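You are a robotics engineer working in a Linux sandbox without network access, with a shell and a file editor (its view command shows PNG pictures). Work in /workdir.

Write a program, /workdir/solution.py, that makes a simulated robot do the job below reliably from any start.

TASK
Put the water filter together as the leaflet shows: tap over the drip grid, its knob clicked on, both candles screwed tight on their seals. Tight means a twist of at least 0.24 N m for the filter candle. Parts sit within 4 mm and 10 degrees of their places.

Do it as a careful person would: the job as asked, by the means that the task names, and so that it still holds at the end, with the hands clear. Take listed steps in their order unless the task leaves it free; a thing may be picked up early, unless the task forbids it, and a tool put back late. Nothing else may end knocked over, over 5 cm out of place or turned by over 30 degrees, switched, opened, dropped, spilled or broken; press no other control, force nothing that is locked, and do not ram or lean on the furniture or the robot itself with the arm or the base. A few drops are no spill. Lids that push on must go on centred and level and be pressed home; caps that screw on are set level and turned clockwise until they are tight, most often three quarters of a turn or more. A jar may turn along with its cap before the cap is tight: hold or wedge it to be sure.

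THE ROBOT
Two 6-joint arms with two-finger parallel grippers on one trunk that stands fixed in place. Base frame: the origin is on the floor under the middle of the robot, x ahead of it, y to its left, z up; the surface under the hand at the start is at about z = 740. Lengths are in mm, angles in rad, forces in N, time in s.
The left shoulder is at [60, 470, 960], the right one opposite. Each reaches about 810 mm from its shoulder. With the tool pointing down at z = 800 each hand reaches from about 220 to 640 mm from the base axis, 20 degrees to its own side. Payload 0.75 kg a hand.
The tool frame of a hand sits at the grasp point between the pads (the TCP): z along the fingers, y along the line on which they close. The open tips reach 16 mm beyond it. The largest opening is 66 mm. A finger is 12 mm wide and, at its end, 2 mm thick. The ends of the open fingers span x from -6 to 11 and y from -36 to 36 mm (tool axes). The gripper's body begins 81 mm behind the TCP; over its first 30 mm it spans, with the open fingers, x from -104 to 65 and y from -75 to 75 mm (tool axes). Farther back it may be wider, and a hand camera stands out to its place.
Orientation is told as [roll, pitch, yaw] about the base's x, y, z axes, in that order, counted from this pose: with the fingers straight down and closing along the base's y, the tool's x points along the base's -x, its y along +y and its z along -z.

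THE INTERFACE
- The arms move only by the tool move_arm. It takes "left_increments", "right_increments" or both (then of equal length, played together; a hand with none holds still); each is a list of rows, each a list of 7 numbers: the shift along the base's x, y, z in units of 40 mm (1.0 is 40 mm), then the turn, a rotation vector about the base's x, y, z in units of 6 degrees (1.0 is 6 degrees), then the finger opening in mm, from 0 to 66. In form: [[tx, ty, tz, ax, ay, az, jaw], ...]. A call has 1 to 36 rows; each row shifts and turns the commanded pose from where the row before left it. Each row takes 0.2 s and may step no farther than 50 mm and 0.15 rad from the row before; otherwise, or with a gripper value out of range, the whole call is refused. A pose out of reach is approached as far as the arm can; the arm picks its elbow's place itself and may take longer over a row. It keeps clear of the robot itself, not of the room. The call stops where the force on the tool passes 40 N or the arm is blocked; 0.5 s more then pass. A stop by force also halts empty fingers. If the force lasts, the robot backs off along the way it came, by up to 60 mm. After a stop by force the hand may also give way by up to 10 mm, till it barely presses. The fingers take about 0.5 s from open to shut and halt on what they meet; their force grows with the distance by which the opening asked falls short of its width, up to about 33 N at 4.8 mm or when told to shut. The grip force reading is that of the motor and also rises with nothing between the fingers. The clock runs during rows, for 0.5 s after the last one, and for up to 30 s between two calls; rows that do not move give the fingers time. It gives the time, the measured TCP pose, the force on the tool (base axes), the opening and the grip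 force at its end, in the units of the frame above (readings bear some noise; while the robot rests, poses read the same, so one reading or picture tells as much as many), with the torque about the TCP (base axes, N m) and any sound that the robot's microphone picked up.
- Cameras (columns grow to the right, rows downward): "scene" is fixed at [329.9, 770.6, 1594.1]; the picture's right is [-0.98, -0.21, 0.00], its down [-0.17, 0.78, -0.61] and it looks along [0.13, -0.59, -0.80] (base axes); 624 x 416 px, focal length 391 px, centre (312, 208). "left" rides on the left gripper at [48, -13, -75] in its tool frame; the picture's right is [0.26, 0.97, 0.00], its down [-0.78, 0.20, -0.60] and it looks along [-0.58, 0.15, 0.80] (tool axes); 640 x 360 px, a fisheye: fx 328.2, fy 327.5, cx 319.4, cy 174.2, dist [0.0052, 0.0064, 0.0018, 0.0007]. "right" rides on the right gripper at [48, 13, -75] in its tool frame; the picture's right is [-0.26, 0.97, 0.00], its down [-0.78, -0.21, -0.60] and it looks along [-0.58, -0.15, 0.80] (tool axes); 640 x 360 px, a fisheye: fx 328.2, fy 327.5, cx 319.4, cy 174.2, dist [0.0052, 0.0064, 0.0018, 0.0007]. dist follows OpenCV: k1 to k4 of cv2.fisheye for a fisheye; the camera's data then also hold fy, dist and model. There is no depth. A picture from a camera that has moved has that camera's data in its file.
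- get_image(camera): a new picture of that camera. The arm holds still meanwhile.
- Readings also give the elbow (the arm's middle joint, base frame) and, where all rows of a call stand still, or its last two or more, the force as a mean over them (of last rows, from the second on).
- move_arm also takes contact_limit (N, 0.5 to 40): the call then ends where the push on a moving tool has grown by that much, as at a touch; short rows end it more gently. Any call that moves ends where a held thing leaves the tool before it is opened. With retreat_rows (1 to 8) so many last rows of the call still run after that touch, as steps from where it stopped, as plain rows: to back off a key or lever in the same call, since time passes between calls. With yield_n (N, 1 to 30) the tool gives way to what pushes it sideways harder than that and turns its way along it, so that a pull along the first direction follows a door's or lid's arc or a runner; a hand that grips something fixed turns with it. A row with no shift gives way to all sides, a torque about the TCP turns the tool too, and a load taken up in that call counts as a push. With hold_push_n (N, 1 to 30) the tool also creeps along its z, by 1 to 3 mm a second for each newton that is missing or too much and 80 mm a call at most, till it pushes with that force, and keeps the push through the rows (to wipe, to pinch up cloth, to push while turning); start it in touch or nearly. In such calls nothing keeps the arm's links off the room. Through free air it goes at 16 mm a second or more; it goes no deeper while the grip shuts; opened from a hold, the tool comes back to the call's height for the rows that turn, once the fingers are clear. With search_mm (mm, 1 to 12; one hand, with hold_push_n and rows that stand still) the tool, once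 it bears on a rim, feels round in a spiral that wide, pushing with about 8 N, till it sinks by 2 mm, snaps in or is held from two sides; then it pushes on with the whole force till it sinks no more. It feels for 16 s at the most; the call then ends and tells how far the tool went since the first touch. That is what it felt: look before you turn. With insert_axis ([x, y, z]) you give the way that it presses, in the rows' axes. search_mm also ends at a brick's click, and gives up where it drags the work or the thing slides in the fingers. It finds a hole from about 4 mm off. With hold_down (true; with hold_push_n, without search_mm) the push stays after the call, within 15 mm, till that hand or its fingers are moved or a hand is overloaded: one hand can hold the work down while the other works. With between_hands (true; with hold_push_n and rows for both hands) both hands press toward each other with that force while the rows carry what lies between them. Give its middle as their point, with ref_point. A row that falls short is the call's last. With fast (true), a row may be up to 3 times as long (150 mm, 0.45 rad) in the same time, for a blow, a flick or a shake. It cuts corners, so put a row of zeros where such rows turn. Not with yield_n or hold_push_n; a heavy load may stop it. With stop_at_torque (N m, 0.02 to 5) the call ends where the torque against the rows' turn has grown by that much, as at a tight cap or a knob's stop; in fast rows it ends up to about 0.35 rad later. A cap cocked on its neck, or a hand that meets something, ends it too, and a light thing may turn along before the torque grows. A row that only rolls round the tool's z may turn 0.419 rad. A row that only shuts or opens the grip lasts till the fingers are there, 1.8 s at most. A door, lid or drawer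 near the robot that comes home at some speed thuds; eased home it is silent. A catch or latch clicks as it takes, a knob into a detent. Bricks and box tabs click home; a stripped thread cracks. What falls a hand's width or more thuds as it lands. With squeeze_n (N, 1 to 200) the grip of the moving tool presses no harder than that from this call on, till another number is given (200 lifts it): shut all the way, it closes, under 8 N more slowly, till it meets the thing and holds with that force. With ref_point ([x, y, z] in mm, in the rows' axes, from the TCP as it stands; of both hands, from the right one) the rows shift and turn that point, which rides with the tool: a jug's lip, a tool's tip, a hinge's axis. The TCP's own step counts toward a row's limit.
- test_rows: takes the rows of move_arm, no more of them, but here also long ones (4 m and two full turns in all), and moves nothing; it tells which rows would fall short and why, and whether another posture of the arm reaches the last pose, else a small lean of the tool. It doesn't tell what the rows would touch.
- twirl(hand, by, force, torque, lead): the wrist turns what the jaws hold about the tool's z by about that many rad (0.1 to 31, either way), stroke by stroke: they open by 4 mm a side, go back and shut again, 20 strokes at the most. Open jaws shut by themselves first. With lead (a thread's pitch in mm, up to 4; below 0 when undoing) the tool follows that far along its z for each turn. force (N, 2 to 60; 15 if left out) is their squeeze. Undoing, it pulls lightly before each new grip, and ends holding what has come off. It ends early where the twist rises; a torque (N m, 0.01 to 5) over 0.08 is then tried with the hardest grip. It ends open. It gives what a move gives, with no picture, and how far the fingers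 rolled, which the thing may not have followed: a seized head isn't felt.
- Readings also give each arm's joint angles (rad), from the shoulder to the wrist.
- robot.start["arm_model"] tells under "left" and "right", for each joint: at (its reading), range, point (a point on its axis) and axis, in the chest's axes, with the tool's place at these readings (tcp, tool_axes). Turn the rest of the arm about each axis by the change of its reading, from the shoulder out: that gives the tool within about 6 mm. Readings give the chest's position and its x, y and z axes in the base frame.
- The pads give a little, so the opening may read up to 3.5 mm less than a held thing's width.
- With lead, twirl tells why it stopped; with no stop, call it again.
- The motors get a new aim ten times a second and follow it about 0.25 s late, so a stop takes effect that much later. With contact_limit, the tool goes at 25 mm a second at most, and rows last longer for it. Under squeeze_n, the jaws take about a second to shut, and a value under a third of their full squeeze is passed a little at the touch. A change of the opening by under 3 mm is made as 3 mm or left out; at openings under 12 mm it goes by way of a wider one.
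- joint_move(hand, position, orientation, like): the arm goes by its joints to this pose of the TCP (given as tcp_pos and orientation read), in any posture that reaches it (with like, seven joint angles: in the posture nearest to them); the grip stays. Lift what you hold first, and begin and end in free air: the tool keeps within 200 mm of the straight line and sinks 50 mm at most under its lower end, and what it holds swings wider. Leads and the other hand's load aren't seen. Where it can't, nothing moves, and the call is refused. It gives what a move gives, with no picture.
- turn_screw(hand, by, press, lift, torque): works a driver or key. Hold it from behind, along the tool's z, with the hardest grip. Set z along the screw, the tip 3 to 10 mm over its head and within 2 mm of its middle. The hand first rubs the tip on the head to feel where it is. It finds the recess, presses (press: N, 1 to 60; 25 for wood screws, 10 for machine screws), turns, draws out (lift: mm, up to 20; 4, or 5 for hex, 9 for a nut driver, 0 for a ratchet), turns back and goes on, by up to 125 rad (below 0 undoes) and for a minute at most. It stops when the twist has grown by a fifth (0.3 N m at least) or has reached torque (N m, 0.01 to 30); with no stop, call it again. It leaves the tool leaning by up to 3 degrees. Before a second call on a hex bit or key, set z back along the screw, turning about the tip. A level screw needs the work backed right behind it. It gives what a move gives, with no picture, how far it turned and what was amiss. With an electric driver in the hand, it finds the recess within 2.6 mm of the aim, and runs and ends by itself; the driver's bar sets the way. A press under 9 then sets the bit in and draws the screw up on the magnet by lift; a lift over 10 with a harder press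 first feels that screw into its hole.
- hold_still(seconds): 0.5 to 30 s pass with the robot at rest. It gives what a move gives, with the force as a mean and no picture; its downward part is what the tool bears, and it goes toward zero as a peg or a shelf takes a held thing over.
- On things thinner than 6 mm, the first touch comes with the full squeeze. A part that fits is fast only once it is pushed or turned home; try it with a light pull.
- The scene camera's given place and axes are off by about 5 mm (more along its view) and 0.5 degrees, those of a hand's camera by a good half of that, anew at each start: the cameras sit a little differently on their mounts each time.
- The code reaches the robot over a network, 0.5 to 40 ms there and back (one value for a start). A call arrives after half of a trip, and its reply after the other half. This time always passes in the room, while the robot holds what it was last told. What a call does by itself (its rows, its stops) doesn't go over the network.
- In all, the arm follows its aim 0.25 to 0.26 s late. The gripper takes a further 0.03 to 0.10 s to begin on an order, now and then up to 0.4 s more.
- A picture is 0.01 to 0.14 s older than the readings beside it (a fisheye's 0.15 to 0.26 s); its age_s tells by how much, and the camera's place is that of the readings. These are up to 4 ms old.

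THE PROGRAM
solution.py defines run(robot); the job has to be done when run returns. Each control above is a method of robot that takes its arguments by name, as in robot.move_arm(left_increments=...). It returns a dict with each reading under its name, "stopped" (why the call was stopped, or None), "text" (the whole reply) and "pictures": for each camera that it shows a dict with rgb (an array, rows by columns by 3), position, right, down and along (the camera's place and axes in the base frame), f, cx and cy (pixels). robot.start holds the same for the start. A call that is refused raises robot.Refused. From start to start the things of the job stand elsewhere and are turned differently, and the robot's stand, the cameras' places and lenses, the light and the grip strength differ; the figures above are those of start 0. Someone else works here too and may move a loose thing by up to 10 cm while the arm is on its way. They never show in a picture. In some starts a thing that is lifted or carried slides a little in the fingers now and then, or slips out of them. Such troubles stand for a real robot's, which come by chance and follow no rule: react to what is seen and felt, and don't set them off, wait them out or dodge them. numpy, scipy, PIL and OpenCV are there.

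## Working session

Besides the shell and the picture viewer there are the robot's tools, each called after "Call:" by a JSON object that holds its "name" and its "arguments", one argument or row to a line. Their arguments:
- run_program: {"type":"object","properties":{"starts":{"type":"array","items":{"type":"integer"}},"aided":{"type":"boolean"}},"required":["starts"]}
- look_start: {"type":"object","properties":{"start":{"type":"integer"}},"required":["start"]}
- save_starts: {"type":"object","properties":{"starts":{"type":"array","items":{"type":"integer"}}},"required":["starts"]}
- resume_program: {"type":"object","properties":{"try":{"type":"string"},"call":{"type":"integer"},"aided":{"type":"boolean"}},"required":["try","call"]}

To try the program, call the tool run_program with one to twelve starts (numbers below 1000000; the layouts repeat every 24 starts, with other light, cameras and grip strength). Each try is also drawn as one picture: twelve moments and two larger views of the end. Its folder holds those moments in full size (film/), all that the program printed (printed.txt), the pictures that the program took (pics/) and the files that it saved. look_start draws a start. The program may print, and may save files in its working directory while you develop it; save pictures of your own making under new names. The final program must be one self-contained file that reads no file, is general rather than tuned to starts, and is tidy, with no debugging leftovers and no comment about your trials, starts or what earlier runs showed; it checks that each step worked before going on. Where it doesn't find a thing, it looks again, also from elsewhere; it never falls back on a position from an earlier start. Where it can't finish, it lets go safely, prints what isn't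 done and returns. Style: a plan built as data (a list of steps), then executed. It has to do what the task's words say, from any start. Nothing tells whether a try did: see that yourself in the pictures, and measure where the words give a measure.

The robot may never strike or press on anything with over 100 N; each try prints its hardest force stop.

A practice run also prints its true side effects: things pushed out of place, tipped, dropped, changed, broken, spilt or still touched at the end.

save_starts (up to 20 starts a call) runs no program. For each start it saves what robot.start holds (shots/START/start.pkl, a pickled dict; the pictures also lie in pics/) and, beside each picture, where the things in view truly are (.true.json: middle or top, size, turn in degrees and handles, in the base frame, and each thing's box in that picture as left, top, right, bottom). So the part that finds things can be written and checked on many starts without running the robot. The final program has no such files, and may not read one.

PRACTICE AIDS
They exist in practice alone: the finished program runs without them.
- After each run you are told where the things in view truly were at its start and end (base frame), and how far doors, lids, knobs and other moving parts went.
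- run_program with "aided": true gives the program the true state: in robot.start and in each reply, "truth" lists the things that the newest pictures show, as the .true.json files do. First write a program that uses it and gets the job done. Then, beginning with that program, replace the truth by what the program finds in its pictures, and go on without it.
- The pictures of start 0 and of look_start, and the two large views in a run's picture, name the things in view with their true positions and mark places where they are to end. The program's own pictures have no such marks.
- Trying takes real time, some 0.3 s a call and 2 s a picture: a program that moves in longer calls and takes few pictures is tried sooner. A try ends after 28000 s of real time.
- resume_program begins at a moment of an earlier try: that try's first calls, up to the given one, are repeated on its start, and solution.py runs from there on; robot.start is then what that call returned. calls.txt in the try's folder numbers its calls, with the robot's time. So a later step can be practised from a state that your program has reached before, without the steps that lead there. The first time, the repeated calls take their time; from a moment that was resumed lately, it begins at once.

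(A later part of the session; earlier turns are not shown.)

```bash
cd /workdir; cat src/d_arm.py src/e_world.py
```

```text
# ---------------------------------------------------------------- the arms

SIDES = {"left": 1.0, "right": -1.0}
UPPER, FORE, TOOL, BEND = 305.94, 300.0, 199.7, 0.1974
LOWEST = np.array([-2.9, -1.7, 0.42, -2.2, 0.3, -2.95])
HIGHEST = np.array([2.9, 1.19, 2.9, 2.2, 2.16, 2.95])
DOWN = np.diag([-1.0, 1.0, -1.0])
STIFFNESS = np.array([90.0, 140.0, 260.0, 40.0, 40.0, 13.0]) * 1000
FRICTION = np.array([3.0, 18.0, 9.0, 3.0, 3.5, 3.5]) / 1000
NOT_WORTH_MOVING = np.array([0.6, 1.2, 0.9, 1.8, 1.8, 2.5]) / 1000

Chain = namedtuple("Chain", "tool jacobian shoulder elbow wrist")


def shoulder_of(hand):
    return np.array([60.0, 470.0 * SIDES[hand], 960.0])


def chain(hand, q):
    s, shoulder = -SIDES[hand], shoulder_of(hand)
    waist = about_z(s * q[0])
    elbow = shoulder + UPPER * waist @ about_y(q[1] + BEND)[:, 2]
    fore = waist @ about_y(q[1] + q[2]) @ about_z(s * q[3])
    wrist = elbow + FORE * fore[:, 2]
    R = fore @ about_y(q[4]) @ about_z(s * q[5])
    p = wrist + TOOL * R[:, 2]
    axes = np.array([s * UP, waist[:, 1], waist[:, 1], s * fore[:, 2], fore[:, 1], s * R[:, 2]])
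    levers = p - np.array([shoulder, shoulder, elbow, wrist, wrist, wrist])
    return Chain(Pose(p, R), np.vstack([np.cross(axes, levers).T, axes.T]), shoulder, elbow, wrist)


def joints_for(hand, tool):
    """Joint angles for a tool pose; where it is too far, those of the stretched arm."""
    s, w = -SIDES[hand], tool.p - TOOL * tool.R[:, 2] - shoulder_of(hand)
    bend = np.arccos(np.clip((w @ w - UPPER ** 2 - FORE ** 2) / (2 * UPPER * FORE), -1, 1))
    rise = np.arctan2(np.hypot(w[0], w[1]), w[2]) - np.arctan2(FORE * np.sin(bend), UPPER + FORE * np.cos(bend))
    M = (about_z(bearing(w)) @ about_y(rise + bend)).T @ tool.R
    return np.array([s * bearing(w), rise - BEND, bend + BEND, s * np.arctan2(M[1, 2], M[0, 2]),
                     np.arccos(np.clip(M[2, 2], -1, 1)), s * np.arctan2(M[2, 1], -M[2, 0])])


def within_range(q):
    return bool(((q > LOWEST) & (q < HIGHEST)).all())


def tool_axes(heading, lean=0.0):
    """Fingers down, then tipped by lean towards the heading; they close across that heading."""
    return about_z(heading) @ about_y(-lean) @ DOWN


def gravity_levers(q):
    return np.array([0, np.sin(q[1] + BEND), np.sin(q[1] + q[2]), 0, np.sin(q[1] + q[2] + q[4]), 0])


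def sag(q):
    """How far each joint rests beyond its command under the arm's own weight."""
    g = gravity_levers(q)
    return np.array([0, 0.017 * g[1] + 0.013 * g[2], 0.007 * g[2], 0, 0.003 * g[4], 0])


class Arm:
    """One arm in the terms of its own readings. It leads each joint's command by its sag and friction."""

    def __init__(self, robot, hand):
        self.robot, self.hand = robot, hand
        self.q, self.sense, self.travelled = None, np.zeros(6), 0.0
        self.lead = np.array([-FRICTION, FRICTION])
        self.jaw, self.load = 66.0, np.zeros(6)
        self.read(robot.start)
        self.guess_aim()

    def read(self, reply):
        get = lambda key: np.array(reply[f"{self.hand}_{key}"], float)
        self.width, self.force, self.torque = float(get("width")), get("wrist_force"), get("wrist_torque")
        self.reading = Pose(get("tcp_pos"), Rotation.from_euler("xyz", get("orientation")).as_matrix() @ DOWN)
        self.stand_at(self.reading, np.delete(get("joint angles"), 2))

    def stand_at(self, reading, q):
        c = chain(self.hand, q)
        scale = np.array([10, 10, 10, 1000, 1000, 1000])
        A = np.vstack([c.jacobian * scale[:, None], 700 * np.eye(6)])
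        q = q + np.linalg.lstsq(A, np.r_[c.tool.to(reading) * scale, np.zeros(6)], rcond=None)[0]
        if self.q is not None:
            self.sense = np.clip(self.sense + (q - self.q) / 0.002, -1, 1)
            self.travelled += np.abs(q - self.q).max()
        self.q = q

    def guess_aim(self):
        self.aim = chain(self.hand, self.q - sag(self.q)).tool

    def reset(self, q):
        """Goes to these joint angles by a move that sets the command outright."""
        aim = chain(self.hand, q).tool
        angles = Rotation.from_matrix(aim.R @ DOWN).as_euler("xyz")
        self.read(self.robot.joint_move(hand=self.hand, position=aim.p.tolist(), orientation=angles.tolist(),
                                        like=np.insert(q, 2, 0).tolist()))
        self.aim, self.lead = aim, np.array([-FRICTION, FRICTION])

    def send(self, aims, jaws=None, **options):
        rows = []
        for aim, self.jaw in zip(aims, jaws or [self.jaw] * len(aims)):
            d = self.aim.to(aim)
            n = int(max(np.linalg.norm(d[:3]) / 49, np.linalg.norm(d[3:]) / 0.148)) + 1
            rows += [np.r_[d[:3] / n / 40, np.degrees(d[3:]) / n / 6, self.jaw].tolist()] * n
            self.aim = aim
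        for i in range(0, len(rows), 36):
            reply = self.robot.move_arm(**{f"{self.hand}_increments": rows[i:i + 36]}, **options)
            self.read(reply)
            if reply["stopped"] or any("out of reach" in key for key in reply):
                self.guess_aim()
                break
        return reply

    def follow(self, path, wrench=None, learn=0.0, **options):
        """Runs through these joint angles, a row for each; with a wrench the tool then keeps pushing with it."""
        at, sense, aims = self.q.copy(), np.zeros(6), []
        give = lambda q, w: chain(self.hand, q).jacobian.T @ w / STIFFNESS
        lead = lambda s: self.lead.mean(0) + s * (self.lead[1] - self.lead[0]) / 2
        aim = lambda q, s, w=0: chain(self.hand, q - sag(q) + lead(s) + give(q, self.load + w)).tool
        for q in path:
            moving = np.abs(q - at) > NOT_WORTH_MOVING
            sense, at = np.where(moving, np.sign(q - at), sense), np.where(moving, q, at)
            aims += [aim(at, sense)] if aims else [aim(self.q, 0.7 * sense), aim(at, sense)]
        if wrench is None:
            aims += [aims[-1], aim(at, 0)]
        else:
            aims += [aim(at, sense, share * np.array(wrench)) for share in (0.25, 0.5, 0.75, 1, 1)]
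        reply = self.send(aims, **options)
        if not reply["stopped"]:
            miss = np.clip(at - self.q, -0.012, 0.012) * learn * np.abs(sense)
            self.lead += miss * np.where(sense == np.array([[-1], [1]]), 1.0, 0.6)
        return reply

    def roll(self, angle, step=0.41, **options):
        """Turns the tool about its own axis, by the last joint alone."""
        n = int(abs(angle) / step) + 1
        row = np.r_[0, 0, 0, self.aim.R[:, 2] * np.degrees(angle) / n / 6, self.jaw].tolist()
        reply = self.robot.move_arm(**{f"{self.hand}_increments": [row] * n}, **options)
        self.read(reply)
        self.aim = self.aim @ Pose(R=about_z(angle))
        return reply

    def grip(self, opening, **options):
        self.jaw = float(opening)
        return self.send([self.aim] * 4, **options)

    def relax(self, opening):
        """Takes the strain off the joints, then opens the fingers."""
        rest = chain(self.hand, self.q - sag(self.q) + self.lead.mean(0)).tool
        return self.send([rest] * 6, jaws=[self.jaw] * 2 + [opening] * 4)


# ---------------------------------------------------------------- what is believed about arms, cameras and parts

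def carried(lever):
    """Maps the shift and turn of a frame to those of a point that rides on it at this lever."""
    M = np.eye(6)
    M[:3, 3:] = np.cross(np.eye(3), lever).T
    return M


def twice(R):
    return np.kron(np.eye(2), R)


def spread(sideways, upward, tilt, spin):
    return np.diag(np.array([sideways, sideways, upward, tilt, tilt, spin], float) ** 2)


class Belief:
    """Named poses and vectors with the joint covariance of their errors: an extended Kalman filter."""

    def __init__(self):
        self.value, self.index, self.cov = {}, {}, np.zeros((0, 0))

    def rows(self, name):
        return np.eye(len(self.cov))[self.index[name]]

    def set(self, name, value, noise, source=None):
        """Gives an entry a new value, whose error is the noise plus source times the errors so far."""
        if name not in self.index:
            self.index[name] = slice(len(self.cov), len(self.cov) + len(noise))
            self.cov = np.pad(self.cov, (0, len(noise)))
        F = np.eye(len(self.cov))
        F[self.index[name]] = 0 if source is None else np.pad(source, ((0, 0), (0, len(F) - source.shape[1])))
        self.cov = F @ self.cov @ F.T
        self.cov[self.index[name], self.index[name]] += noise
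        self.value[name] = value

    def shifted(self, dx):
        steps = {name: dx[i] for name, i in self.index.items()}
        return {name: v.moved(steps[name][:3], steps[name][3:]) if isinstance(v, Pose) else v + steps[name]
                for name, v in self.value.items()}

    def gain(self, G, information):
        return np.linalg.solve(np.eye(len(G)) + G @ self.cov @ G.T @ information, G @ self.cov).T

    def update(self, G, information, pull):
        """Takes in a measurement of G times the errors, given as information matrix and information vector."""
        K = self.gain(G, information)
        self.value = self.shifted(K @ pull)
        self.cov = self.cov - K @ information @ G @ self.cov
        self.cov = (self.cov + self.cov.T) / 2

    def observe(self, G, residual, sigma):
        information = np.diag(np.broadcast_to(1 / np.square(sigma), len(G)))
        self.update(G, information, information @ residual)


Term = namedtuple("Term", "edges A G offsets strengths contrast")
Sighting = namedtuple("Sighting", "samples match")
UNSEEN = Sighting(0, 0.0)
PLAY = 0.0013
MODEL_ERROR = spread(0.2, 0.4, 0.003, 0.004)


def edge_term(view, bodies, index, G, cov, span=None):
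    """The edges of bodies[index] as equations in its pose before the camera, whose error is G times that of cov."""
    e, pose = edges_of(view, bodies, index), bodies[index][1]
    if len(e.uv) < 6:
        return None
    points = pose.out(e.points)
    g = twist_jacobian(view, view.pose.into(points), e.normal)[:, :3] @ view.pose.R.T
    A = np.hstack([g, np.cross(points - pose.p, g)])
    if span is None:
        span = int(np.clip(3 * np.sqrt(((A @ (G @ cov @ G.T)) * A).sum(1).max()) + 3, 4, 45))
    contrast = np.minimum(np.linalg.norm(np.log((e.outside + 10) / (e.inside + 10)), axis=1) / 0.6, 1) ** 2
    return Term(e, A, G, *peaks(view, e, span, 3 + span // 12), contrast)


def edge_equations(term, shift, sigma):
    """Information and pull of a part's edges on its pose before the camera, once it is shifted so far."""
    r, w = likeliest(term.offsets, term.strengths, term.A @ shift, sigma)
    weighted = term.A.T * w / (3 * sigma ** 2)
    soften = np.linalg.inv(np.eye(6) + weighted @ term.A @ MODEL_ERROR)
    match = (w * term.contrast).sum() / (term.contrast.sum() + 1e-9)
    return soften @ weighted @ term.A, soften @ weighted @ (r + term.A @ shift), match


def best_shift(term, cov):
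    """The pose error that fits a part's edges best, sought from many starts within what its covariance allows."""
    values, vectors = np.linalg.eigh(cov)
    root = vectors * np.sqrt(np.maximum(values, 0))
    B = term.A @ root
    blur = np.sqrt((B * B).sum(1).mean())
    u = np.random.default_rng(0).normal(size=(48 if blur > 1.5 else 6, 6)) * 1.3
    u[0] = 0
    for sigma in np.repeat(np.geomspace(max(0.8, 0.4 * blur), 0.8, 4), 3):
        r, w = likeliest(term.offsets, term.strengths, u @ B.T, sigma)
        weighted = B.T * w[:, None] / sigma ** 2
        u = u + np.linalg.solve(weighted @ B + np.eye(6), weighted @ r[..., None] - u[..., None])[..., 0]
    return root @ u[((w * (0.2 + term.contrast)).sum(1) - 0.5 * (u * u).sum(1)).argmax()]


class World(Belief):
    """The true places of the tools, the cameras and the parts, as far as readings and pictures tell them."""

    def __init__(self, robot, arms):
        super().__init__()
        self.robot, self.arms = robot, arms
        self.holder, self.stated_mount = {}, {}
        self.set("scene", View(robot.start["pictures"]["scene"]).pose, spread(5, 7, 0.009, 0.009))
        for hand, arm in arms.items():
            offsets, flex = [0.015, 0.01, 0.01, 0.045, 0.035, 0.045], [0.004] * 6
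            backlash = -np.array([0.4, 1.2, 1.5, 0.8, 1.3, 0.6]) / 1000
            self.set((hand, "joints"), np.r_[np.zeros(12), backlash], np.diag(np.r_[offsets, flex, [0.0007] * 6] ** 2))
            self.set((hand, "play"), np.zeros(6), PLAY ** 2 * np.eye(6))
            self.set((hand, "shift"), np.zeros(3), np.diag([64.0, 64.0, 16.0]))
            self.set((hand, "mount"), nominal_mount(SIDES[hand]), spread(2.5, 2.5, 0.0035, 0.0035))
            self.observe(self.frame(hand)[1][:3], np.zeros(3), 4.0)
            self.stated_mount[hand] = arm.reading.inv() @ View(robot.start["pictures"][hand]).pose

    # ---- frames

    def joint_error(self, hand, q, sense):
        features = np.hstack([np.eye(6), np.diag(gravity_levers(q)), np.diag(sense)])
        return features @ self.value[hand, "joints"] + self.value[hand, "play"], features

    def links(self, hand, q):
        """The true chain of an arm at the readings q."""
        c = chain(hand, q + self.joint_error(hand, q, self.arms[hand].sense)[0])
        return c._replace(tool=c.tool.moved(self.value[hand, "shift"]))

    def readings_for(self, hand, tool):
        """The joint readings at which the tool truly has this pose."""
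        q, arm = joints_for(hand, tool.moved(-self.value[hand, "shift"])), self.arms[hand]
        way = q - self.joint_error(hand, q, arm.sense)[0] - arm.q
        return q - self.joint_error(hand, q, np.where(np.abs(way) > 0.004, np.sign(way), arm.sense))[0]

    def frame(self, name):
        """The pose of a tool, camera or part in the room, and how it depends on the errors."""
        if name in SIDES:
            arm = self.arms[name]
            c, features = self.links(name, arm.q), self.joint_error(name, arm.q, arm.sense)[1]
            G = c.jacobian @ (features @ self.rows((name, "joints")) + self.rows((name, "play")))
            G[:3] += self.rows((name, "shift"))
            return c.tool, G
        hand = name[0] if isinstance(name, tuple) else self.holder.get(name)
        if hand is None:
            return self.value[name], self.rows(name)
        tool, G = self.frame(hand)
        return tool @ self.value[name], carried(tool.R @ self.value[name].p) @ G + twice(tool.R) @ self.rows(name)

    def pose(self, name):
        if name in SIDES:
            return self.links(name, self.arms[name].q).tool
        return self.pose(self.holder[name]) @ self.value[name] if self.holder.get(name) else self.value[name]

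    @property
    def parts(self):
        return list(self.holder)

    def held_by(self, hand):
        return next((part for part, holder in self.holder.items() if holder == hand), None)

    # ---- changes

    def put(self, part, pose, noise, on=None):
        """The part now stands at this pose; on names the part or tool from whose frame that was reckoned."""
        source = None
        if on is not None:
            base, G = self.frame(on)
            source = carried(pose.p - base.p) @ G
        self.holder[part] = None
        self.set(part, pose, noise, source)

    def put_on_table(self, part, xy, yaw, doubt):
        self.put(part, Pose([xy[0], xy[1], TABLE], about_z(yaw)), spread(doubt, 0.2, 0.001, doubt / 70))

    def forget(self, parts):
        self.holder = {part: hand for part, hand in self.holder.items() if part not in parts}

    def hold(self, part, hand, pose_in_tool):
        self.holder[part] = hand
        self.set(part, pose_in_tool, np.zeros((6, 6)))

    def loosen(self, name, noise):
        """Adds doubt to a pose; a held part turns about the point between the pads."""
        M = carried(self.value[name].p) if self.holder.get(name) else np.eye(6)
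        self.cov[self.index[name], self.index[name]] += M @ noise @ M.T

    def loosen_together(self, parts, noise):
        S = sum(self.rows(part).T @ carried(self.value[part].p - self.value[parts[0]].p) for part in parts)
        self.cov += S @ noise @ S.T

    def age_play(self):
        for hand, arm in self.arms.items():
            kept, arm.travelled = np.exp(-arm.travelled / 0.25), 0.0
            self.set((hand, "play"), kept * self.value[hand, "play"], (1 - kept ** 2) * PLAY ** 2 * np.eye(6),
                     kept * self.rows((hand, "play")))

    # ---- pictures

    def take(self, camera):
        """A new picture, with its camera's true pose and with the robot blanked out."""
        view = View(self.robot.get_image(camera=camera)["pictures"][camera])
        view.camera = (camera, "mount") if camera in SIDES else camera
        if camera in SIDES:
            self.arms[camera].stand_at(view.pose @ self.stated_mount[camera].inv(), self.arms[camera].q)
        self.age_play()
        return view

    def hide_robot(self, view):
        view.pose, view.free = self.frame(view.camera)[0], np.ones_like(view.free)
        for hand, arm in self.arms.items():
            c, hulls = self.links(hand, arm.q), finger_hulls(arm.width)
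            own = view.camera == (hand, "mount")
            hulls = [c.tool.out(hull) for hull in (hulls if own else hulls + PALM_HULLS)]
            limbs = [(c.shoulder, c.elbow, 70), (c.elbow, c.wrist, 45), (c.wrist, c.tool.out([0, 0, -110]), 45)]
            blank_out(view, hulls + ([] if own else [limb_hull(*limb) for limb in limbs]), 4)

    def term(self, view, part, span=None):
        view.pose, camera_errors = self.frame(view.camera)
        pose, G = self.frame(part)
        bodies = [(SHAPES[kind_of(p)], self.pose(p)) for p in self.parts]
        return edge_term(view, bodies, self.parts.index(part), G - carried(pose.p - view.pose.p) @ camera_errors, self.cov, span)

    def swing_camera(self, view):
        """Finds the turn of a hand's camera at which all parts together fit best, while it is still far off."""
        terms = [(t.edges, self.pose(p)) for p in self.parts if (t := self.term(view, p, 4))]
        if not terms:
            return
        score = cv2.dilate(np.vstack([responses(view, e, 45)[0] for e, _ in terms]), np.ones((1, 3)))
        J = np.vstack([twist_jacobian(view, view.pose.into(p.out(e.points)), e.normal)[:, 3:] for e, p in terms])
        score, J = score[::1 + len(J) // 500], J[::1 + len(J) // 500]
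        fine, coarse = np.arange(-0.1, 0.101, 0.005), np.arange(-0.075, 0.076, 0.015)
        turns = np.stack(np.meshgrid(fine, fine, coarse), -1).reshape(-1, 3)
        totals = [score[np.arange(len(J)), np.clip(np.round(w @ J.T).astype(int) + 45, 0, 90)].sum(1)
                  for w in np.array_split(turns, 8)]
        best, G = -view.pose.R @ turns[np.concatenate(totals).argmax()], self.frame(view.camera)[1]
        self.observe(G, np.r_[0, 0, 0, best], np.array([6, 6, 6, 0.012, 0.012, 0.012]))

    def fit(self, view, parts=None):
        """Corrects the belief by a picture, and tells how well each part was seen where it is now believed to be."""
        self.hide_robot(view)
        prior_value, prior_cov = dict(self.value), self.cov
        G = self.frame(view.camera)[1][3:]
        if view.camera != "scene" and np.trace(G @ self.cov @ G.T) > 0.02 ** 2:
            self.swing_camera(view)
        worth = {p: t.contrast.sum() for p in parts or self.parts if (t := self.term(view, p, 4))}
        seen, trusted = {}, []
        for part in sorted(worth, key=worth.get, reverse=True):
            term = self.term(view, part)
            if term:
                information, pull, match = edge_equations(term, best_shift(term, term.G @ self.cov @ term.G.T), 0.8)
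                seen[part] = Sighting(term.contrast.sum(), match)
                if match > 0.3:
                    self.update(term.G, information, pull)
                    trusted.append(part)
        for sigma in (1.2, 0.7):
            terms = {p: t for p in trusted if (t := self.term(view, p, 4))}
            dx = np.zeros(len(self.cov))
            for name, v in prior_value.items():
                dx[self.index[name]] = v.to(self.value[name]) if isinstance(v, Pose) else self.value[name] - v
            self.value, self.cov = dict(prior_value), prior_cov
            if not terms:
                break
            G, shifts = np.vstack([t.G for t in terms.values()]), np.zeros((len(terms), 6))
            for _ in range(4):
                equations = [edge_equations(t, shift, sigma) for t, shift in zip(terms.values(), shifts)]
                information = block_diag(*[e[0] for e in equations])
                pull = np.concatenate([e[1] for e in equations]) + information @ G @ dx
                shifts = (G @ (self.gain(G, information) @ pull - dx)).reshape(-1, 6)
            self.update(G, information, pull)
            seen.update({p: Sighting(t.contrast.sum(), e[2]) for (p, t), e in zip(terms.items(), equations)})
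        view.pose = self.frame(view.camera)[0]
        return seen

    def measure_mount(self, hand, view):
        """Finds how a hand's camera sits, from its picture of the fingers; tells whether they were clear enough."""
        mount, fit = fit_mount(view, nominal_mount(SIDES[hand]), self.arms[hand].width)
        if fit > 0.7:
            self.observe(self.rows((hand, "mount")), self.value[hand, "mount"].to(mount),
                         np.array([0.3, 0.3, 0.5, 0.0025, 0.0025, 0.0025]))
        return fit > 0.7
```

```bash
cd /workdir; cat src/c_vision.py src/f_find.py
```

```text
# ---------------------------------------------------------------- pictures

class View:
    """A picture with its lens and the pose of its camera (x right, y down, z along the view)."""

    def __init__(self, picture):
        self.rgb = cv2.GaussianBlur(np.asarray(picture["rgb"], np.float32), (0, 0), 0.6)
        self.f = np.array([picture["f"], picture.get("fy", picture["f"])], float)
        self.centre = np.array([picture["cx"], picture["cy"]], float) - 0.5
        self.dist = np.array(picture["dist"], float) if picture.get("model") == "fisheye" else None
        axes = np.column_stack([picture["right"], picture["down"], picture["along"]])
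        self.pose = Pose(picture["position"], Rotation.from_matrix(axes).as_matrix())
        self.free, self.camera = np.ones(self.rgb.shape[:2], np.uint8), None

    def lens(self, q):
        """Pixels of points that are given in the camera's frame."""
        if self.dist is None:
            return q[..., :2] / np.maximum(q[..., 2:], 1.0) * self.f + self.centre
        r = np.hypot(q[..., 0], q[..., 1]) + 1e-9
        t = np.arctan2(r, q[..., 2])
        k, u = self.dist, t * t
        bent = t * (1 + u * (k[0] + u * (k[1] + u * (k[2] + u * k[3]))))
        return q[..., :2] * (bent / r)[..., None] * self.f + self.centre

    def pixels(self, points):
        return self.lens(self.pose.into(points))

    def sample(self, image, uv, outside=None):
        """Values of an image at the pixels uv (rows by columns by 2)."""
        uv = np.clip(uv, -50, 5000).astype(np.float32)
        if outside is None:
            return cv2.remap(image, uv, None, cv2.INTER_LINEAR, borderMode=cv2.BORDER_REPLICATE)
        return cv2.remap(image, uv, None, cv2.INTER_NEAREST, borderMode=cv2.BORDER_CONSTANT, borderValue=outside)

    def open_at(self, uv):
        """Whether these pixels lie in the picture and clear of the robot."""
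        return self.sample(self.free, uv[None], 0)[0] > 0 if len(uv) else np.zeros(0, bool)


def outline(shape, eye, pitch):
    """Creases and contours of a shape as seen from eye, about one sample for each pitch (rad) of the view.

    A row holds point, tangent, a direction across the edge, solid, profile corner, and the face seen on either side.
    """
    rows = []
    for k, solid in enumerate(shape):
        if solid.clear:
            continue
        rz = np.array(solid.profile, float)[:, :2]
        run = np.diff(rz, axis=0)
        normal = unit(np.column_stack([-run[:, 1], run[:, 0]]))
        base = np.array([*solid.at, 0.0])
        e = eye - base
        far, side = np.hypot(e[0], e[1]), bearing(e)
        closed = np.allclose(rz[0], rz[-1])
        for i, (r, z) in enumerate(rz[:-1]):
            step = pitch * np.hypot(far, e[2] - z)
            if r > 0:
                a = np.linspace(0, 2 * np.pi, int(np.clip(2 * np.pi * r / step, 8, 160)), endpoint=False) + 0.1
                c, s = np.cos(a), np.sin(a)
                before, after = normal[i - 1] if i or closed else normal[i], normal[i]
                facing = np.array([n[0] * (far * np.cos(a - side) - r) + n[1] * (e[2] - z) > 0 for n in (before, after)])
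                convex = before[0] * after[1] - before[1] * after[0] < 0
                keep = (facing[0] != facing[1]) & convex | facing.all(0) & bool(solid.profile[i][2])
                contour = facing[0] != facing[1]
                along = np.where(facing[1][:, None], -unit(run[i]), unit(run[i - 1]))
                inner = np.where(facing[1], after[1], before[1])
                rows.append(np.column_stack([
                    base[0] + r * c, base[1] + r * s, z + 0 * c, -s, c, 0 * c,
                    along[:, 0] * c, along[:, 0] * s, along[:, 1],
                    k + 0 * c, i + 0 * c, inner, np.where(contour, np.nan, before[1])])[keep])
            n, length = normal[i], np.linalg.norm(run[i])
            cos = (r - n[1] / n[0] * (e[2] - z)) / max(far, 1e-6) if n[0] > 0.3 else 2
            if abs(cos) < 1 and length > 2.5:
                m = int(np.clip(length / step, 1, 16))
                t = np.tile((np.arange(m) + 0.5) / m, 2)
                a = side + np.repeat([-1, 1], m) * np.arccos(cos)
                c, s, d = np.cos(a), np.sin(a), run[i] / length
                rr = r + t * run[i, 0]
                rows.append(np.column_stack([
                    base[0] + rr * c, base[1] + rr * s, z + t * run[i, 1], d[0] * c, d[0] * s, d[1] + 0 * c,
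                    n[0] * c, n[0] * s, n[1] + 0 * c, k + 0 * c, i + t, n[1] + 0 * c, np.nan * c]))
    return np.vstack(rows)


def cast(shape, eye, rays, beyond):
    """Where rays from eye first meet the shape after the given distances: distance, and colour there."""
    best, colour = np.full(len(rays), np.inf), np.zeros((len(rays), 3))
    for solid in shape:
        rz = np.array(solid.profile, float)[:, :2]
        e = eye - np.array([*solid.at, 0.0])
        middle = np.array([0, 0, rz[:, 1].mean()]) - e
        ball = np.hypot(rz[:, 0], rz[:, 1] - rz[:, 1].mean()).max()
        near = np.flatnonzero(middle @ middle - (rays @ middle) ** 2 < ball * ball)
        if solid.clear or not len(near):
            continue
        d = rays[near]
        dd, ed, ee = (d[:, :2] ** 2).sum(1)[:, None], (d[:, :2] @ e[:2])[:, None], e[:2] @ e[:2]
        r0, z0, (dr, dz) = rz[:-1, 0], rz[:-1, 1], np.diff(rz, axis=0).T
        flat = np.abs(dz) < 1e-6
        slope = np.where(flat, 0, dr / np.where(flat, 1, dz))
        u, v = r0 + slope * (e[2] - z0), slope * d[:, 2:]
        a, b, c = dd - v * v + 1e-12, ed - u * v, ee - u * u
        root = np.sqrt(np.maximum(b * b - a * c, 0))
        for sign in (-1, 1):
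            t = np.where(flat, (z0 - e[2]) / (d[:, 2:] + 1e-12), (-b + sign * root) / a)
            r = np.sqrt(np.maximum(ee + t * (2 * ed + t * dd), 0))
            s = np.where(flat, (r - r0) / (dr + 1e-12), (e[2] + t * d[:, 2:] - z0) / (dz + 1e-12))
            t = np.where((flat | (root > 0)) & (s >= 0) & (s <= 1) & (t > beyond[near, None]), t, np.inf).min(1)
            nearer = near[t < best[near]]
            best[near] = np.minimum(best[near], t)
            colour[nearer] = solid.colour
    return best, colour


Edges = namedtuple("Edges", "points uv normal inside outside source")


def edges_of(view, bodies, index, pitch=0.013):
    """The visible edge samples of bodies[index], with the colours to expect on either side of them."""
    shape, pose = bodies[index]
    eye = view.pose.p
    o = outline(shape, pose.into(eye), pitch)
    o = o[view.open_at(view.pixels(pose.out(o[:, :3])))]
    points = pose.out(o[:, :3])
    depth = np.linalg.norm(points - eye, axis=1)
    rays = (points - eye) / depth[:, None]
    uv = view.pixels(points)
    tangent = unit(view.pixels(pose.out(o[:, :3] + 0.1 * o[:, 3:6])) - uv)
    normal = np.column_stack([-tangent[:, 1], tangent[:, 0]])
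    normal *= np.where(((view.pixels(pose.out(o[:, :3] + 0.1 * o[:, 6:9])) - uv) * normal).sum(1) < 0, -1, 1)[:, None]
    seen, back, behind = np.ones(len(o), bool), np.full(len(o), np.inf), np.tile(np.array(WOOD, float), (len(o), 1))
    for other, place in bodies if len(o) else ():
        start, ways = place.into(eye), rays @ place.R
        if (np.linalg.norm(np.cross(ways, start - 50 * UP), axis=1) > 175).all():
            continue
        seen &= cast(other, start, ways, 0 * depth)[0] > depth - 1.5
        t, colour = cast(other, start, ways, depth + 1.5)
        behind[t < back], back = colour[t < back], np.minimum(back, t)
    own = np.array([solid.colour for solid in shape], float)[o[:, 9].astype(int)]
    crease = np.isfinite(o[:, 12])
    inside = own * (0.7 + 0.3 * o[:, 11:12])
    outside = np.where(crease[:, None], own * (0.7 + 0.3 * np.nan_to_num(o[:, 12:13])), behind)
    return Edges(*(a[seen] for a in (o[:, :3], uv, normal, inside, outside, o[:, 9:11])))


def responses(view, e, span):
    """How well each place within span pixels across an edge sample looks like that edge, and the gradient there."""
    t = np.arange(-span - 2, span + 3)
    line = e.uv[:, None] + t[None, :, None] * e.normal[:, None]
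    aside = e.normal[:, None, ::-1] * [-1.5, 1.5]
    p = sum(view.sample(view.rgb, line + k * aside) for k in (-1, 0, 1)) / 3
    gradient = np.linalg.norm(p[:, 3:-1] - p[:, 1:-3], axis=2)
    strength = (gradient / (p[:, 2:-2].mean(2) + 25)) ** 2
    log = np.log(p + 10)
    seen, want = log[:, 4:] - log[:, :-4], (np.log(e.outside + 10) - np.log(e.inside + 10))[:, None]
    light, want_light = seen.mean(2), want.mean(2)
    hue, want_hue = seen - light[..., None], want - want_light[..., None]
    size = (want_hue ** 2).sum(2)
    agree = np.where(size > 0.02, np.clip((hue * want_hue).sum(2) / (0.25 * size + 1e-9), 0.02, 1),
                     np.exp(-(hue ** 2).sum(2) / 0.1))
    agree *= np.where((np.abs(want_light) > np.where(size > 0.02, 0.6, 0.15)) & (light * want_light < 0), 0.25, 1)
    free = view.sample(view.free, line[:, 2:-2], 0)
    return strength / (strength + 0.08 ** 2) * agree * free, gradient


def peaks(view, e, span, count=3):
    """The best candidates for each edge sample: offsets along its normal (pixels) and their strengths."""
    score, g = responses(view, e, span)
    a, b, c = g[:, :-2], g[:, 1:-1], g[:, 2:]
    score = np.where((b > a) & (b >= c), score[:, 1:-1], 0)
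    offset = np.arange(1 - span, span) + np.clip(0.5 * (a - c) / (a - 2 * b + c - 1e-6), -0.5, 0.5)
    best = np.argsort(-score, axis=1)[:, :count]
    return np.take_along_axis(offset, best, 1), np.take_along_axis(score, best, 1)


def likeliest(offsets, strengths, shift, sigma):
    """For edge samples now shifted so far: the residual towards their candidates, and its weight (0 to 1)."""
    r = offsets - shift[..., None]
    w = strengths * np.exp(-0.5 * (r / sigma) ** 2)
    total = w.sum(-1)
    return (w * r).sum(-1) / (total + 1e-9), total / (total + 0.15)


def twist_jacobian(view, q, normal):
    """How far points q (camera frame) move along their image normals for a shift and a turn in that frame."""
    uv = view.lens(q)
    g = np.column_stack([((view.lens(q + 0.01 * d) - uv) * normal).sum(1) / 0.01 for d in np.eye(3)])
    return np.hstack([g, np.cross(q, g)])


# ---------------------------------------------------------------- the hands in a picture

# Edges of one finger (ends, where to sample, which side is dark), and convex pieces of it; y counts from its pad.
FINGER_EDGES = [((8.41, -0.06, 16), (-1.31, -0.06, 16), np.linspace(0.25, 0.75, 4), 1),
                ((-1.31, -0.06, 16), (-20.93, 5.38, -38), np.linspace(0.06, 0.9, 24), 1),
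                ((8.41, 2.29, 16), (19.27, 25.46, -38), np.linspace(0.06, 0.85, 24), -1)]
FINGER_HULLS = [
    [(8.4, 0, 16), (-1.3, 0, 16), (8.4, 2.3, 16), (-21, 5.4, -38), (19.3, 5.4, -38), (19.3, 25.5, -38)],
    [(-21, 5.4, -38), (19, 5.4, -38), (19, 25.5, -38), (-35, 9, -76), (18, 9, -76), (18, 33, -76)],
    [(15.5 + 10.5 * np.cos(a), y, -50 + 10.5 * np.sin(a)) for a in np.arange(12) * np.pi / 6 for y in (6, 31)]]
PALM_HULLS = [[(x, y, z) for x in (-45, 65) for y in (-75, 75) for z in (-81, -135)],
              [(x, y, z) for x in (-115, -40) for y in (-35, 35) for z in (-75, -150)]]


def nominal_mount(side):
    along, right = np.array([-0.577, 0.153 * side, 0.802]), np.array([0.2565 * side, 0.9666, 0])
    axes = np.column_stack([right, np.cross(along, right), along])
    return Pose([48, -13 * side, -75], Rotation.from_matrix(axes).as_matrix())


def on_fingers(points, opening):
    """Points of one finger, on both fingers in the tool's frame."""
    return [(np.array(points, float) + [0, opening / 2, 0]) * [1, side, 1] for side in (-1, 1)]


def finger_hulls(opening):
    return [hull for piece in FINGER_HULLS for hull in on_fingers(piece, opening)]


def limb_hull(a, b, radius):
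    u = unit(np.cross(b - a, [0.3, 0.9, 0.1]))
    v = np.cross(unit(b - a), u)
    return np.array([end + radius * (np.cos(t) * u + np.sin(t) * v) for end in (a, b) for t in np.arange(8) * np.pi / 4])


def blank_out(view, hulls, margin):
    """Marks the picture as not free wherever these convex bodies cover it."""
    mask = np.ones_like(view.free)
    for hull in hulls:
        corners = view.pose.into(hull)
        if corners[:, 2].max() < 2:
            continue
        corners[:, 2] = np.maximum(corners[:, 2], 1.0)
        ring = corners[cv2.convexHull((corners[:, :2] / corners[:, 2:]).astype(np.float32), returnPoints=False)[:, 0]]
        dense = np.vstack([np.linspace(a, b, 8) for a, b in zip(unit(ring), unit(np.roll(ring, -1, 0)))]) * 1000
        cv2.fillPoly(mask, [np.round(np.clip(view.lens(dense), -9000, 9000)).astype(np.int32)], 0)
    view.free &= cv2.erode(mask, cv2.getStructuringElement(cv2.MORPH_ELLIPSE, (2 * margin + 1,) * 2))


def fit_mount(view, mount, opening):
    """The pose of a hand's camera in its tool frame, from the outlines of the dark fingers."""
    points, tangents = [], []
    for a, b, where, dark in FINGER_EDGES:
        for side, (p, q) in zip((-1, 1), on_fingers([a, b], opening)):
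            points.append(p + where[:, None] * (q - p))
            tangents.append(np.tile(unit(q - p) * side * dark, (len(where), 1)))
    points, tangents, nominal = np.vstack(points), np.vstack(tangents), mount
    prior = np.diag(1 / np.array([2.5, 2.5, 2.5, 0.0035, 0.0035, 0.0035]) ** 2)
    for span in (22, 16, 8, 4, 3):
        uv = view.lens(mount.into(points))
        along = unit(view.lens(mount.into(points + 0.1 * tangents)) - uv)
        normal = np.column_stack([-along[:, 1], along[:, 0]])
        line = uv[:, None] + np.arange(-span - 2, span + 3)[None, :, None] * normal[:, None]
        light = sum(view.sample(view.rgb, line + k * along[:, None]) for k in (-2, 0, 2)).mean(2) / 3
        rise = light[:, 2:] - light[:, :-2]
        i = rise[:, 1:-1].argmax(1) + 1
        a, b, c = (rise[np.arange(len(i)), i + k] for k in (-1, 0, 1))
        found = uv + normal * (i - span - 1 + np.clip(0.5 * (a - c) / (a - 2 * b + c - 1e-9), -1, 1))[:, None]
        clear = (b > 12) & view.open_at(uv + 8 * normal) & view.open_at(uv - 8 * normal)
        for k in range(6):
            q, scale = mount.into(points), max(0.3, span / 4 / (k + 1))
            r, J = ((view.lens(q) - found) * normal).sum(1), -twist_jacobian(view, q, normal)
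            w, off = clear / (scale ** 2 + r * r), nominal.inv() @ mount
            d = -np.linalg.solve(J.T @ (J * w[:, None]) + prior, J.T @ (w * r) + prior @ np.r_[off.p, turn_of(off.R)])
            mount = mount @ Pose(d[:3], turn(d[3:]))
    return mount, float((clear & (np.abs(r) < 0.8)).mean())


# ---------------------------------------------------------------- finding the parts and the table

# A level ring of a part, at a height and a place in its frame, that shows a colour ("not ..." for any other).
Mark = namedtuple("Mark", "colour z inner outer at", defaults=((0, 0),))
MARKS = {
    "stand": [Mark("blue", 68, 60, 90), Mark("blue", 60, 0, 50), Mark("not blue", 68, 102, 112),
              Mark("blue", 12, 0, 29, (TAP, 0)), Mark("not blue", 10, 0, 8, (TAP + 52, 0)),
              Mark("not blue", 10, 0, 8, (TAP + 20, 50)), Mark("not blue", 10, 0, 8, (TAP + 20, -50))],
    "grid": [Mark("pale", 17, 18, 28), Mark("not pale", 12, 40, 48)],
    "tap tank": [Mark("ice", 60, 0, 75), Mark("not ice", 60, 125, 135), Mark("tinted", 38, 0, 9, (TAP, 0)),
                 Mark("not tinted", 36, 0, 8, (TAP + 34, 0)), Mark("not tinted", 36, 0, 8, (TAP + 14, 36)),
                 Mark("not tinted", 36, 0, 8, (TAP + 14, -36))],
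    "knob": [Mark("red", 13, 0, 10), Mark("not red", 9, 22, 28)],
    "cage": [Mark("pale", 32, 8, 27), Mark("pale", 60, 0, 5), Mark("not pale", 32, 38, 46)],
    "dish": [Mark("blue", 22, 45, 86), Mark("not blue", 8, 0, 13), Mark("not blue", 25, 100, 110)],
    "cartridge": [Mark("dark", 48, 0, 24), Mark("not dark", 35, 42, 50)],
    "candle tank": [Mark("stud", 27, 0, 5, (STUD, 0)), Mark("not blue", 27, 15, 24, (STUD, 0)),
                    Mark("stud", 27, 0, 5, (-STUD, 0)), Mark("not blue", 27, 15, 24, (-STUD, 0)), Mark("not ice", 40, 0, 70)],
    "seal": [Mark("red", 7, 10, 16), Mark("not red", 5, 23, 29)],
    "candle": [Mark("pale", 62, 0, 20), Mark("not pale", 62, 34, 42)],
    "lid": [Mark("blue", 14, 60, 87), Mark("blue", 10, 0, 11), Mark("not blue", 13, 97, 107)],
}
CELL = 3.0
SEARCH_X, SEARCH_Y = np.meshgrid(np.arange(130, 880, CELL), np.arange(-700, 1000, CELL), indexing="ij")

Find = namedtuple("Find", "score kind pose")
Table = namedtuple("Table", "front right left")


def ramp(x, a, b):
    return np.clip((x - a) / (b - a), 0, 1)


class Chart:
    """A picture's colours, measured against the wood of the table and laid out on level planes."""

    def __init__(self, view):
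        self.view, self.planes = view, {}
        log = np.log(view.rgb + 6)
        tones = np.dstack([log[..., 0] - log[..., 1], log[..., 2] - log[..., 1], log[..., 1]])
        middle = (abs(SEARCH_X - 540) < 220) & (abs(SEARCH_Y - 150) < 550)
        wood = view.sample(tones, self.plane(0)[0])[middle & self.plane(0)[1]]
        wood = wood[(wood[:, 0] > 0.03) & (wood[:, 0] < 0.4) & (wood[:, 1] < -0.2)]
        red, blue, light = np.moveaxis(tones - (np.median(wood, 0) if len(wood) > 200 else [0.13, -0.3, 4.9]), 2, 0)
        tinted = ramp(blue, 0.09, 0.16) * ramp(blue, 0.55, 0.42) * ramp(red, 0.05, 0)
        self.colours = {
            "blue": ramp(blue, 0.38, 0.52) * ramp(red, -0.15, -0.28), "stud": ramp(blue, 0.2, 0.45) * ramp(red, -0.1, -0.24),
            "red": ramp(red, 0.1, 0.26), "tinted": tinted, "pale": tinted * ramp(light, -0.35, -0.08),
            "ice": tinted * ramp(red, -0.1, -0.16) * ramp(light, -0.8, -0.55),
            "dark": ramp(light, -0.6, -0.9) * ramp(blue, 0.55, 0.42),
            "wood": ramp(abs(blue), 0.15, 0.09) * ramp(abs(red), 0.1, 0.06) * ramp(light, -0.7, -0.45)}

    def plane(self, z):
        """The pixels of a level plane's cells, and which of them can be seen."""
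        if z not in self.planes:
            uv = self.view.pixels(np.dstack([SEARCH_X, SEARCH_Y, np.full_like(SEARCH_X, TABLE + z)]))
            self.planes[z] = uv, self.view.sample(self.view.free, uv, 0) > 0
        return self.planes[z]

    def shows(self, mark):
        """For each cell, how much of this mark is seen round it."""
        uv, free = self.plane(mark.z)
        colour = self.view.sample(self.colours[mark.colour.split()[-1]].astype(np.float32), uv)
        colour = np.where(free, 1 - colour, 0.8) if mark.colour.startswith("not") else np.where(free, colour, 0.3)
        n = int(mark.outer / CELL)
        r = CELL * np.hypot(*np.mgrid[-n:n + 1, -n:n + 1])
        ring = ((r >= mark.inner) & (r <= mark.outer)).astype(np.float32)
        return cv2.filter2D(colour.astype(np.float32), -1, ring / ring.sum())

    def guesses(self, kind, allowed, count):
        """The likeliest places for a kind of part, by its colours alone."""
        layers = [(np.array(mark.at) / CELL, np.log(np.maximum(self.shows(mark), 0.01))) for mark in MARKS[kind]]
        yaws = np.arange(72) * np.pi / 36 if any(at.any() for at, _ in layers) else [0.0]
        best, best_yaw = np.full(allowed.shape, -np.inf), np.zeros(allowed.shape)
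        for yaw in yaws:
            total = sum(np.roll(layer, np.round(-about_z(yaw)[:2, :2] @ at).astype(int), (0, 1)) for at, layer in layers)
            best_yaw, best = np.where(total > best, yaw, best_yaw), np.maximum(best, total)
        best = np.where(allowed, np.exp(best / np.sqrt(len(layers) + 2)), 0)
        for _ in range(count):
            i = np.unravel_index(best.argmax(), best.shape)
            if best[i] < 0.42:
                return
            yield best[i], Pose([SEARCH_X[i], SEARCH_Y[i], TABLE], about_z(best_yaw[i]))
            best[np.hypot(SEARCH_X - SEARCH_X[i], SEARCH_Y - SEARCH_Y[i]) < 12 + RADIUS[kind] / 3] = 0

    def table_votes(self):
        """Which cells of the table's plane are seen as wood (1), as something else (-1) or not at all (0)."""
        uv, free = self.plane(0)
        return np.where(self.view.sample(self.colours["wood"].astype(np.float32), uv) > 0.5, 1, -1) * free


def table_from(votes):
    """The front, right and left edges of the table, from the votes of several pictures."""
    wood, seen = np.any(np.array(votes) > 0, axis=0), np.any(np.array(votes) != 0, axis=0)

    def edge(axis, band, places, start, step):
        count, share = (np.compress(band, a, axis).sum(axis) for a in (seen, wood))
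        i = np.abs(places - start).argmin()
        while 0 < i < len(places) - 1 and count[i] > 12 and share[i] > 0.45 * count[i]:
            i += step
        return float(places[i - step])

    xs, ys = SEARCH_X[:, 0], SEARCH_Y[0]
    return Table(edge(1, abs(ys - 150) < 500, xs, 340, -1),
                 edge(0, abs(xs - 560) < 240, ys, -330, -1), edge(0, abs(xs - 560) < 240, ys, 600, 1))


def discs(part, pose):
    """Middles and radii of the discs that a part covers on the table."""
    return [(pose.out([*s.at, 0])[:2], max(c[0] for c in s.profile)) for s in SHAPES[kind_of(part)]]


def gaps_to(points, others):
    """The distance from each point on the table to the nearest of these discs."""
    return np.min([np.linalg.norm(points - middle, axis=-1) - radius for middle, radius in others] +
                  [np.full(points.shape[:-1], 999.0)], axis=0)


def try_out(view, kind, pose, bodies):
    """How well the edges of a part are seen near a guessed pose, and the pose at which they fit."""
    for doubt in (6.0, 1.5):
        cov = spread(doubt, doubt / 6, doubt / 1000, doubt / 70)
        term = edge_term(view, bodies + [(SHAPES[kind], pose)], len(bodies), np.eye(6), cov)
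        if term is None:
            return UNSEEN, pose
        shift = best_shift(term, cov)
        pose, match = pose.moved(shift[:3], shift[3:]), edge_equations(term, shift, 0.8)[2]
    return Sighting(term.contrast.sum(), match), pose


def finds_of(charts, kind, allowed, bodies, count):
    """Places where a part of this kind may be, each judged by all the pictures that show it."""
    guesses, finds = [], []
    for look, guess in sorted((g for chart in charts for g in chart.guesses(kind, allowed, count)), key=lambda g: -g[0]):
        if len(guesses) < count + 2 and all(np.linalg.norm(g.to(guess) * [1, 1, 1, 0, 0, 60]) > 14 for g in guesses):
            guesses.append(guess)
            trials = [try_out(chart.view, kind, guess, bodies) for chart in charts]
            agreed = [seen.samples * seen.match for seen, _ in trials]
            score = np.sqrt(look) * sum(agreed) / (sum(seen.samples for seen, _ in trials) + 6)
            finds.append(Find(score, kind, trials[np.argmax(agreed)][1]))
    return finds


def search(charts, wanted, known, allowed):
    """Finds as many parts of each kind as are wanted, in the allowed cells and beside the known parts."""
    known, chosen = list(known), []
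    for group in ([k for k in wanted if RADIUS[k] > 50], [k for k in wanted if RADIUS[k] <= 50]):
        bodies = [(SHAPES[kind], pose) for kind, pose in known]
        room = gaps_to(np.dstack([SEARCH_X, SEARCH_Y]), [disc for kind, pose in known for disc in discs(kind, pose)])
        finds = [find for kind in sorted(set(group)) for find in
                 finds_of(charts, kind, allowed & (room > RADIUS[kind] - 12), bodies, 3 + 2 * group.count(kind))]
        spots = []
        for find in sorted((f for f in finds if f.score > 0.3), key=lambda f: -f.score):
            near = lambda f: np.linalg.norm(f.pose.p - find.pose.p) < RADIUS[f.kind] + RADIUS[find.kind] - 12
            spot = next((spot for spot in spots if near(next(iter(spot.values())))), None)
            spots.append({find.kind: find}) if spot is None else spot.setdefault(find.kind, find)
        scores = np.array([[spot[kind].score if kind in spot else 0 for spot in spots] for kind in group])
        pairs = zip(*linear_sum_assignment(scores.reshape(len(group), len(spots)), maximize=True))
        chosen += [spots[j][group[i]] for i, j in pairs if group[i] in spots[j]]
        known += [(find.kind, find.pose) for find in chosen]
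    return chosen
```

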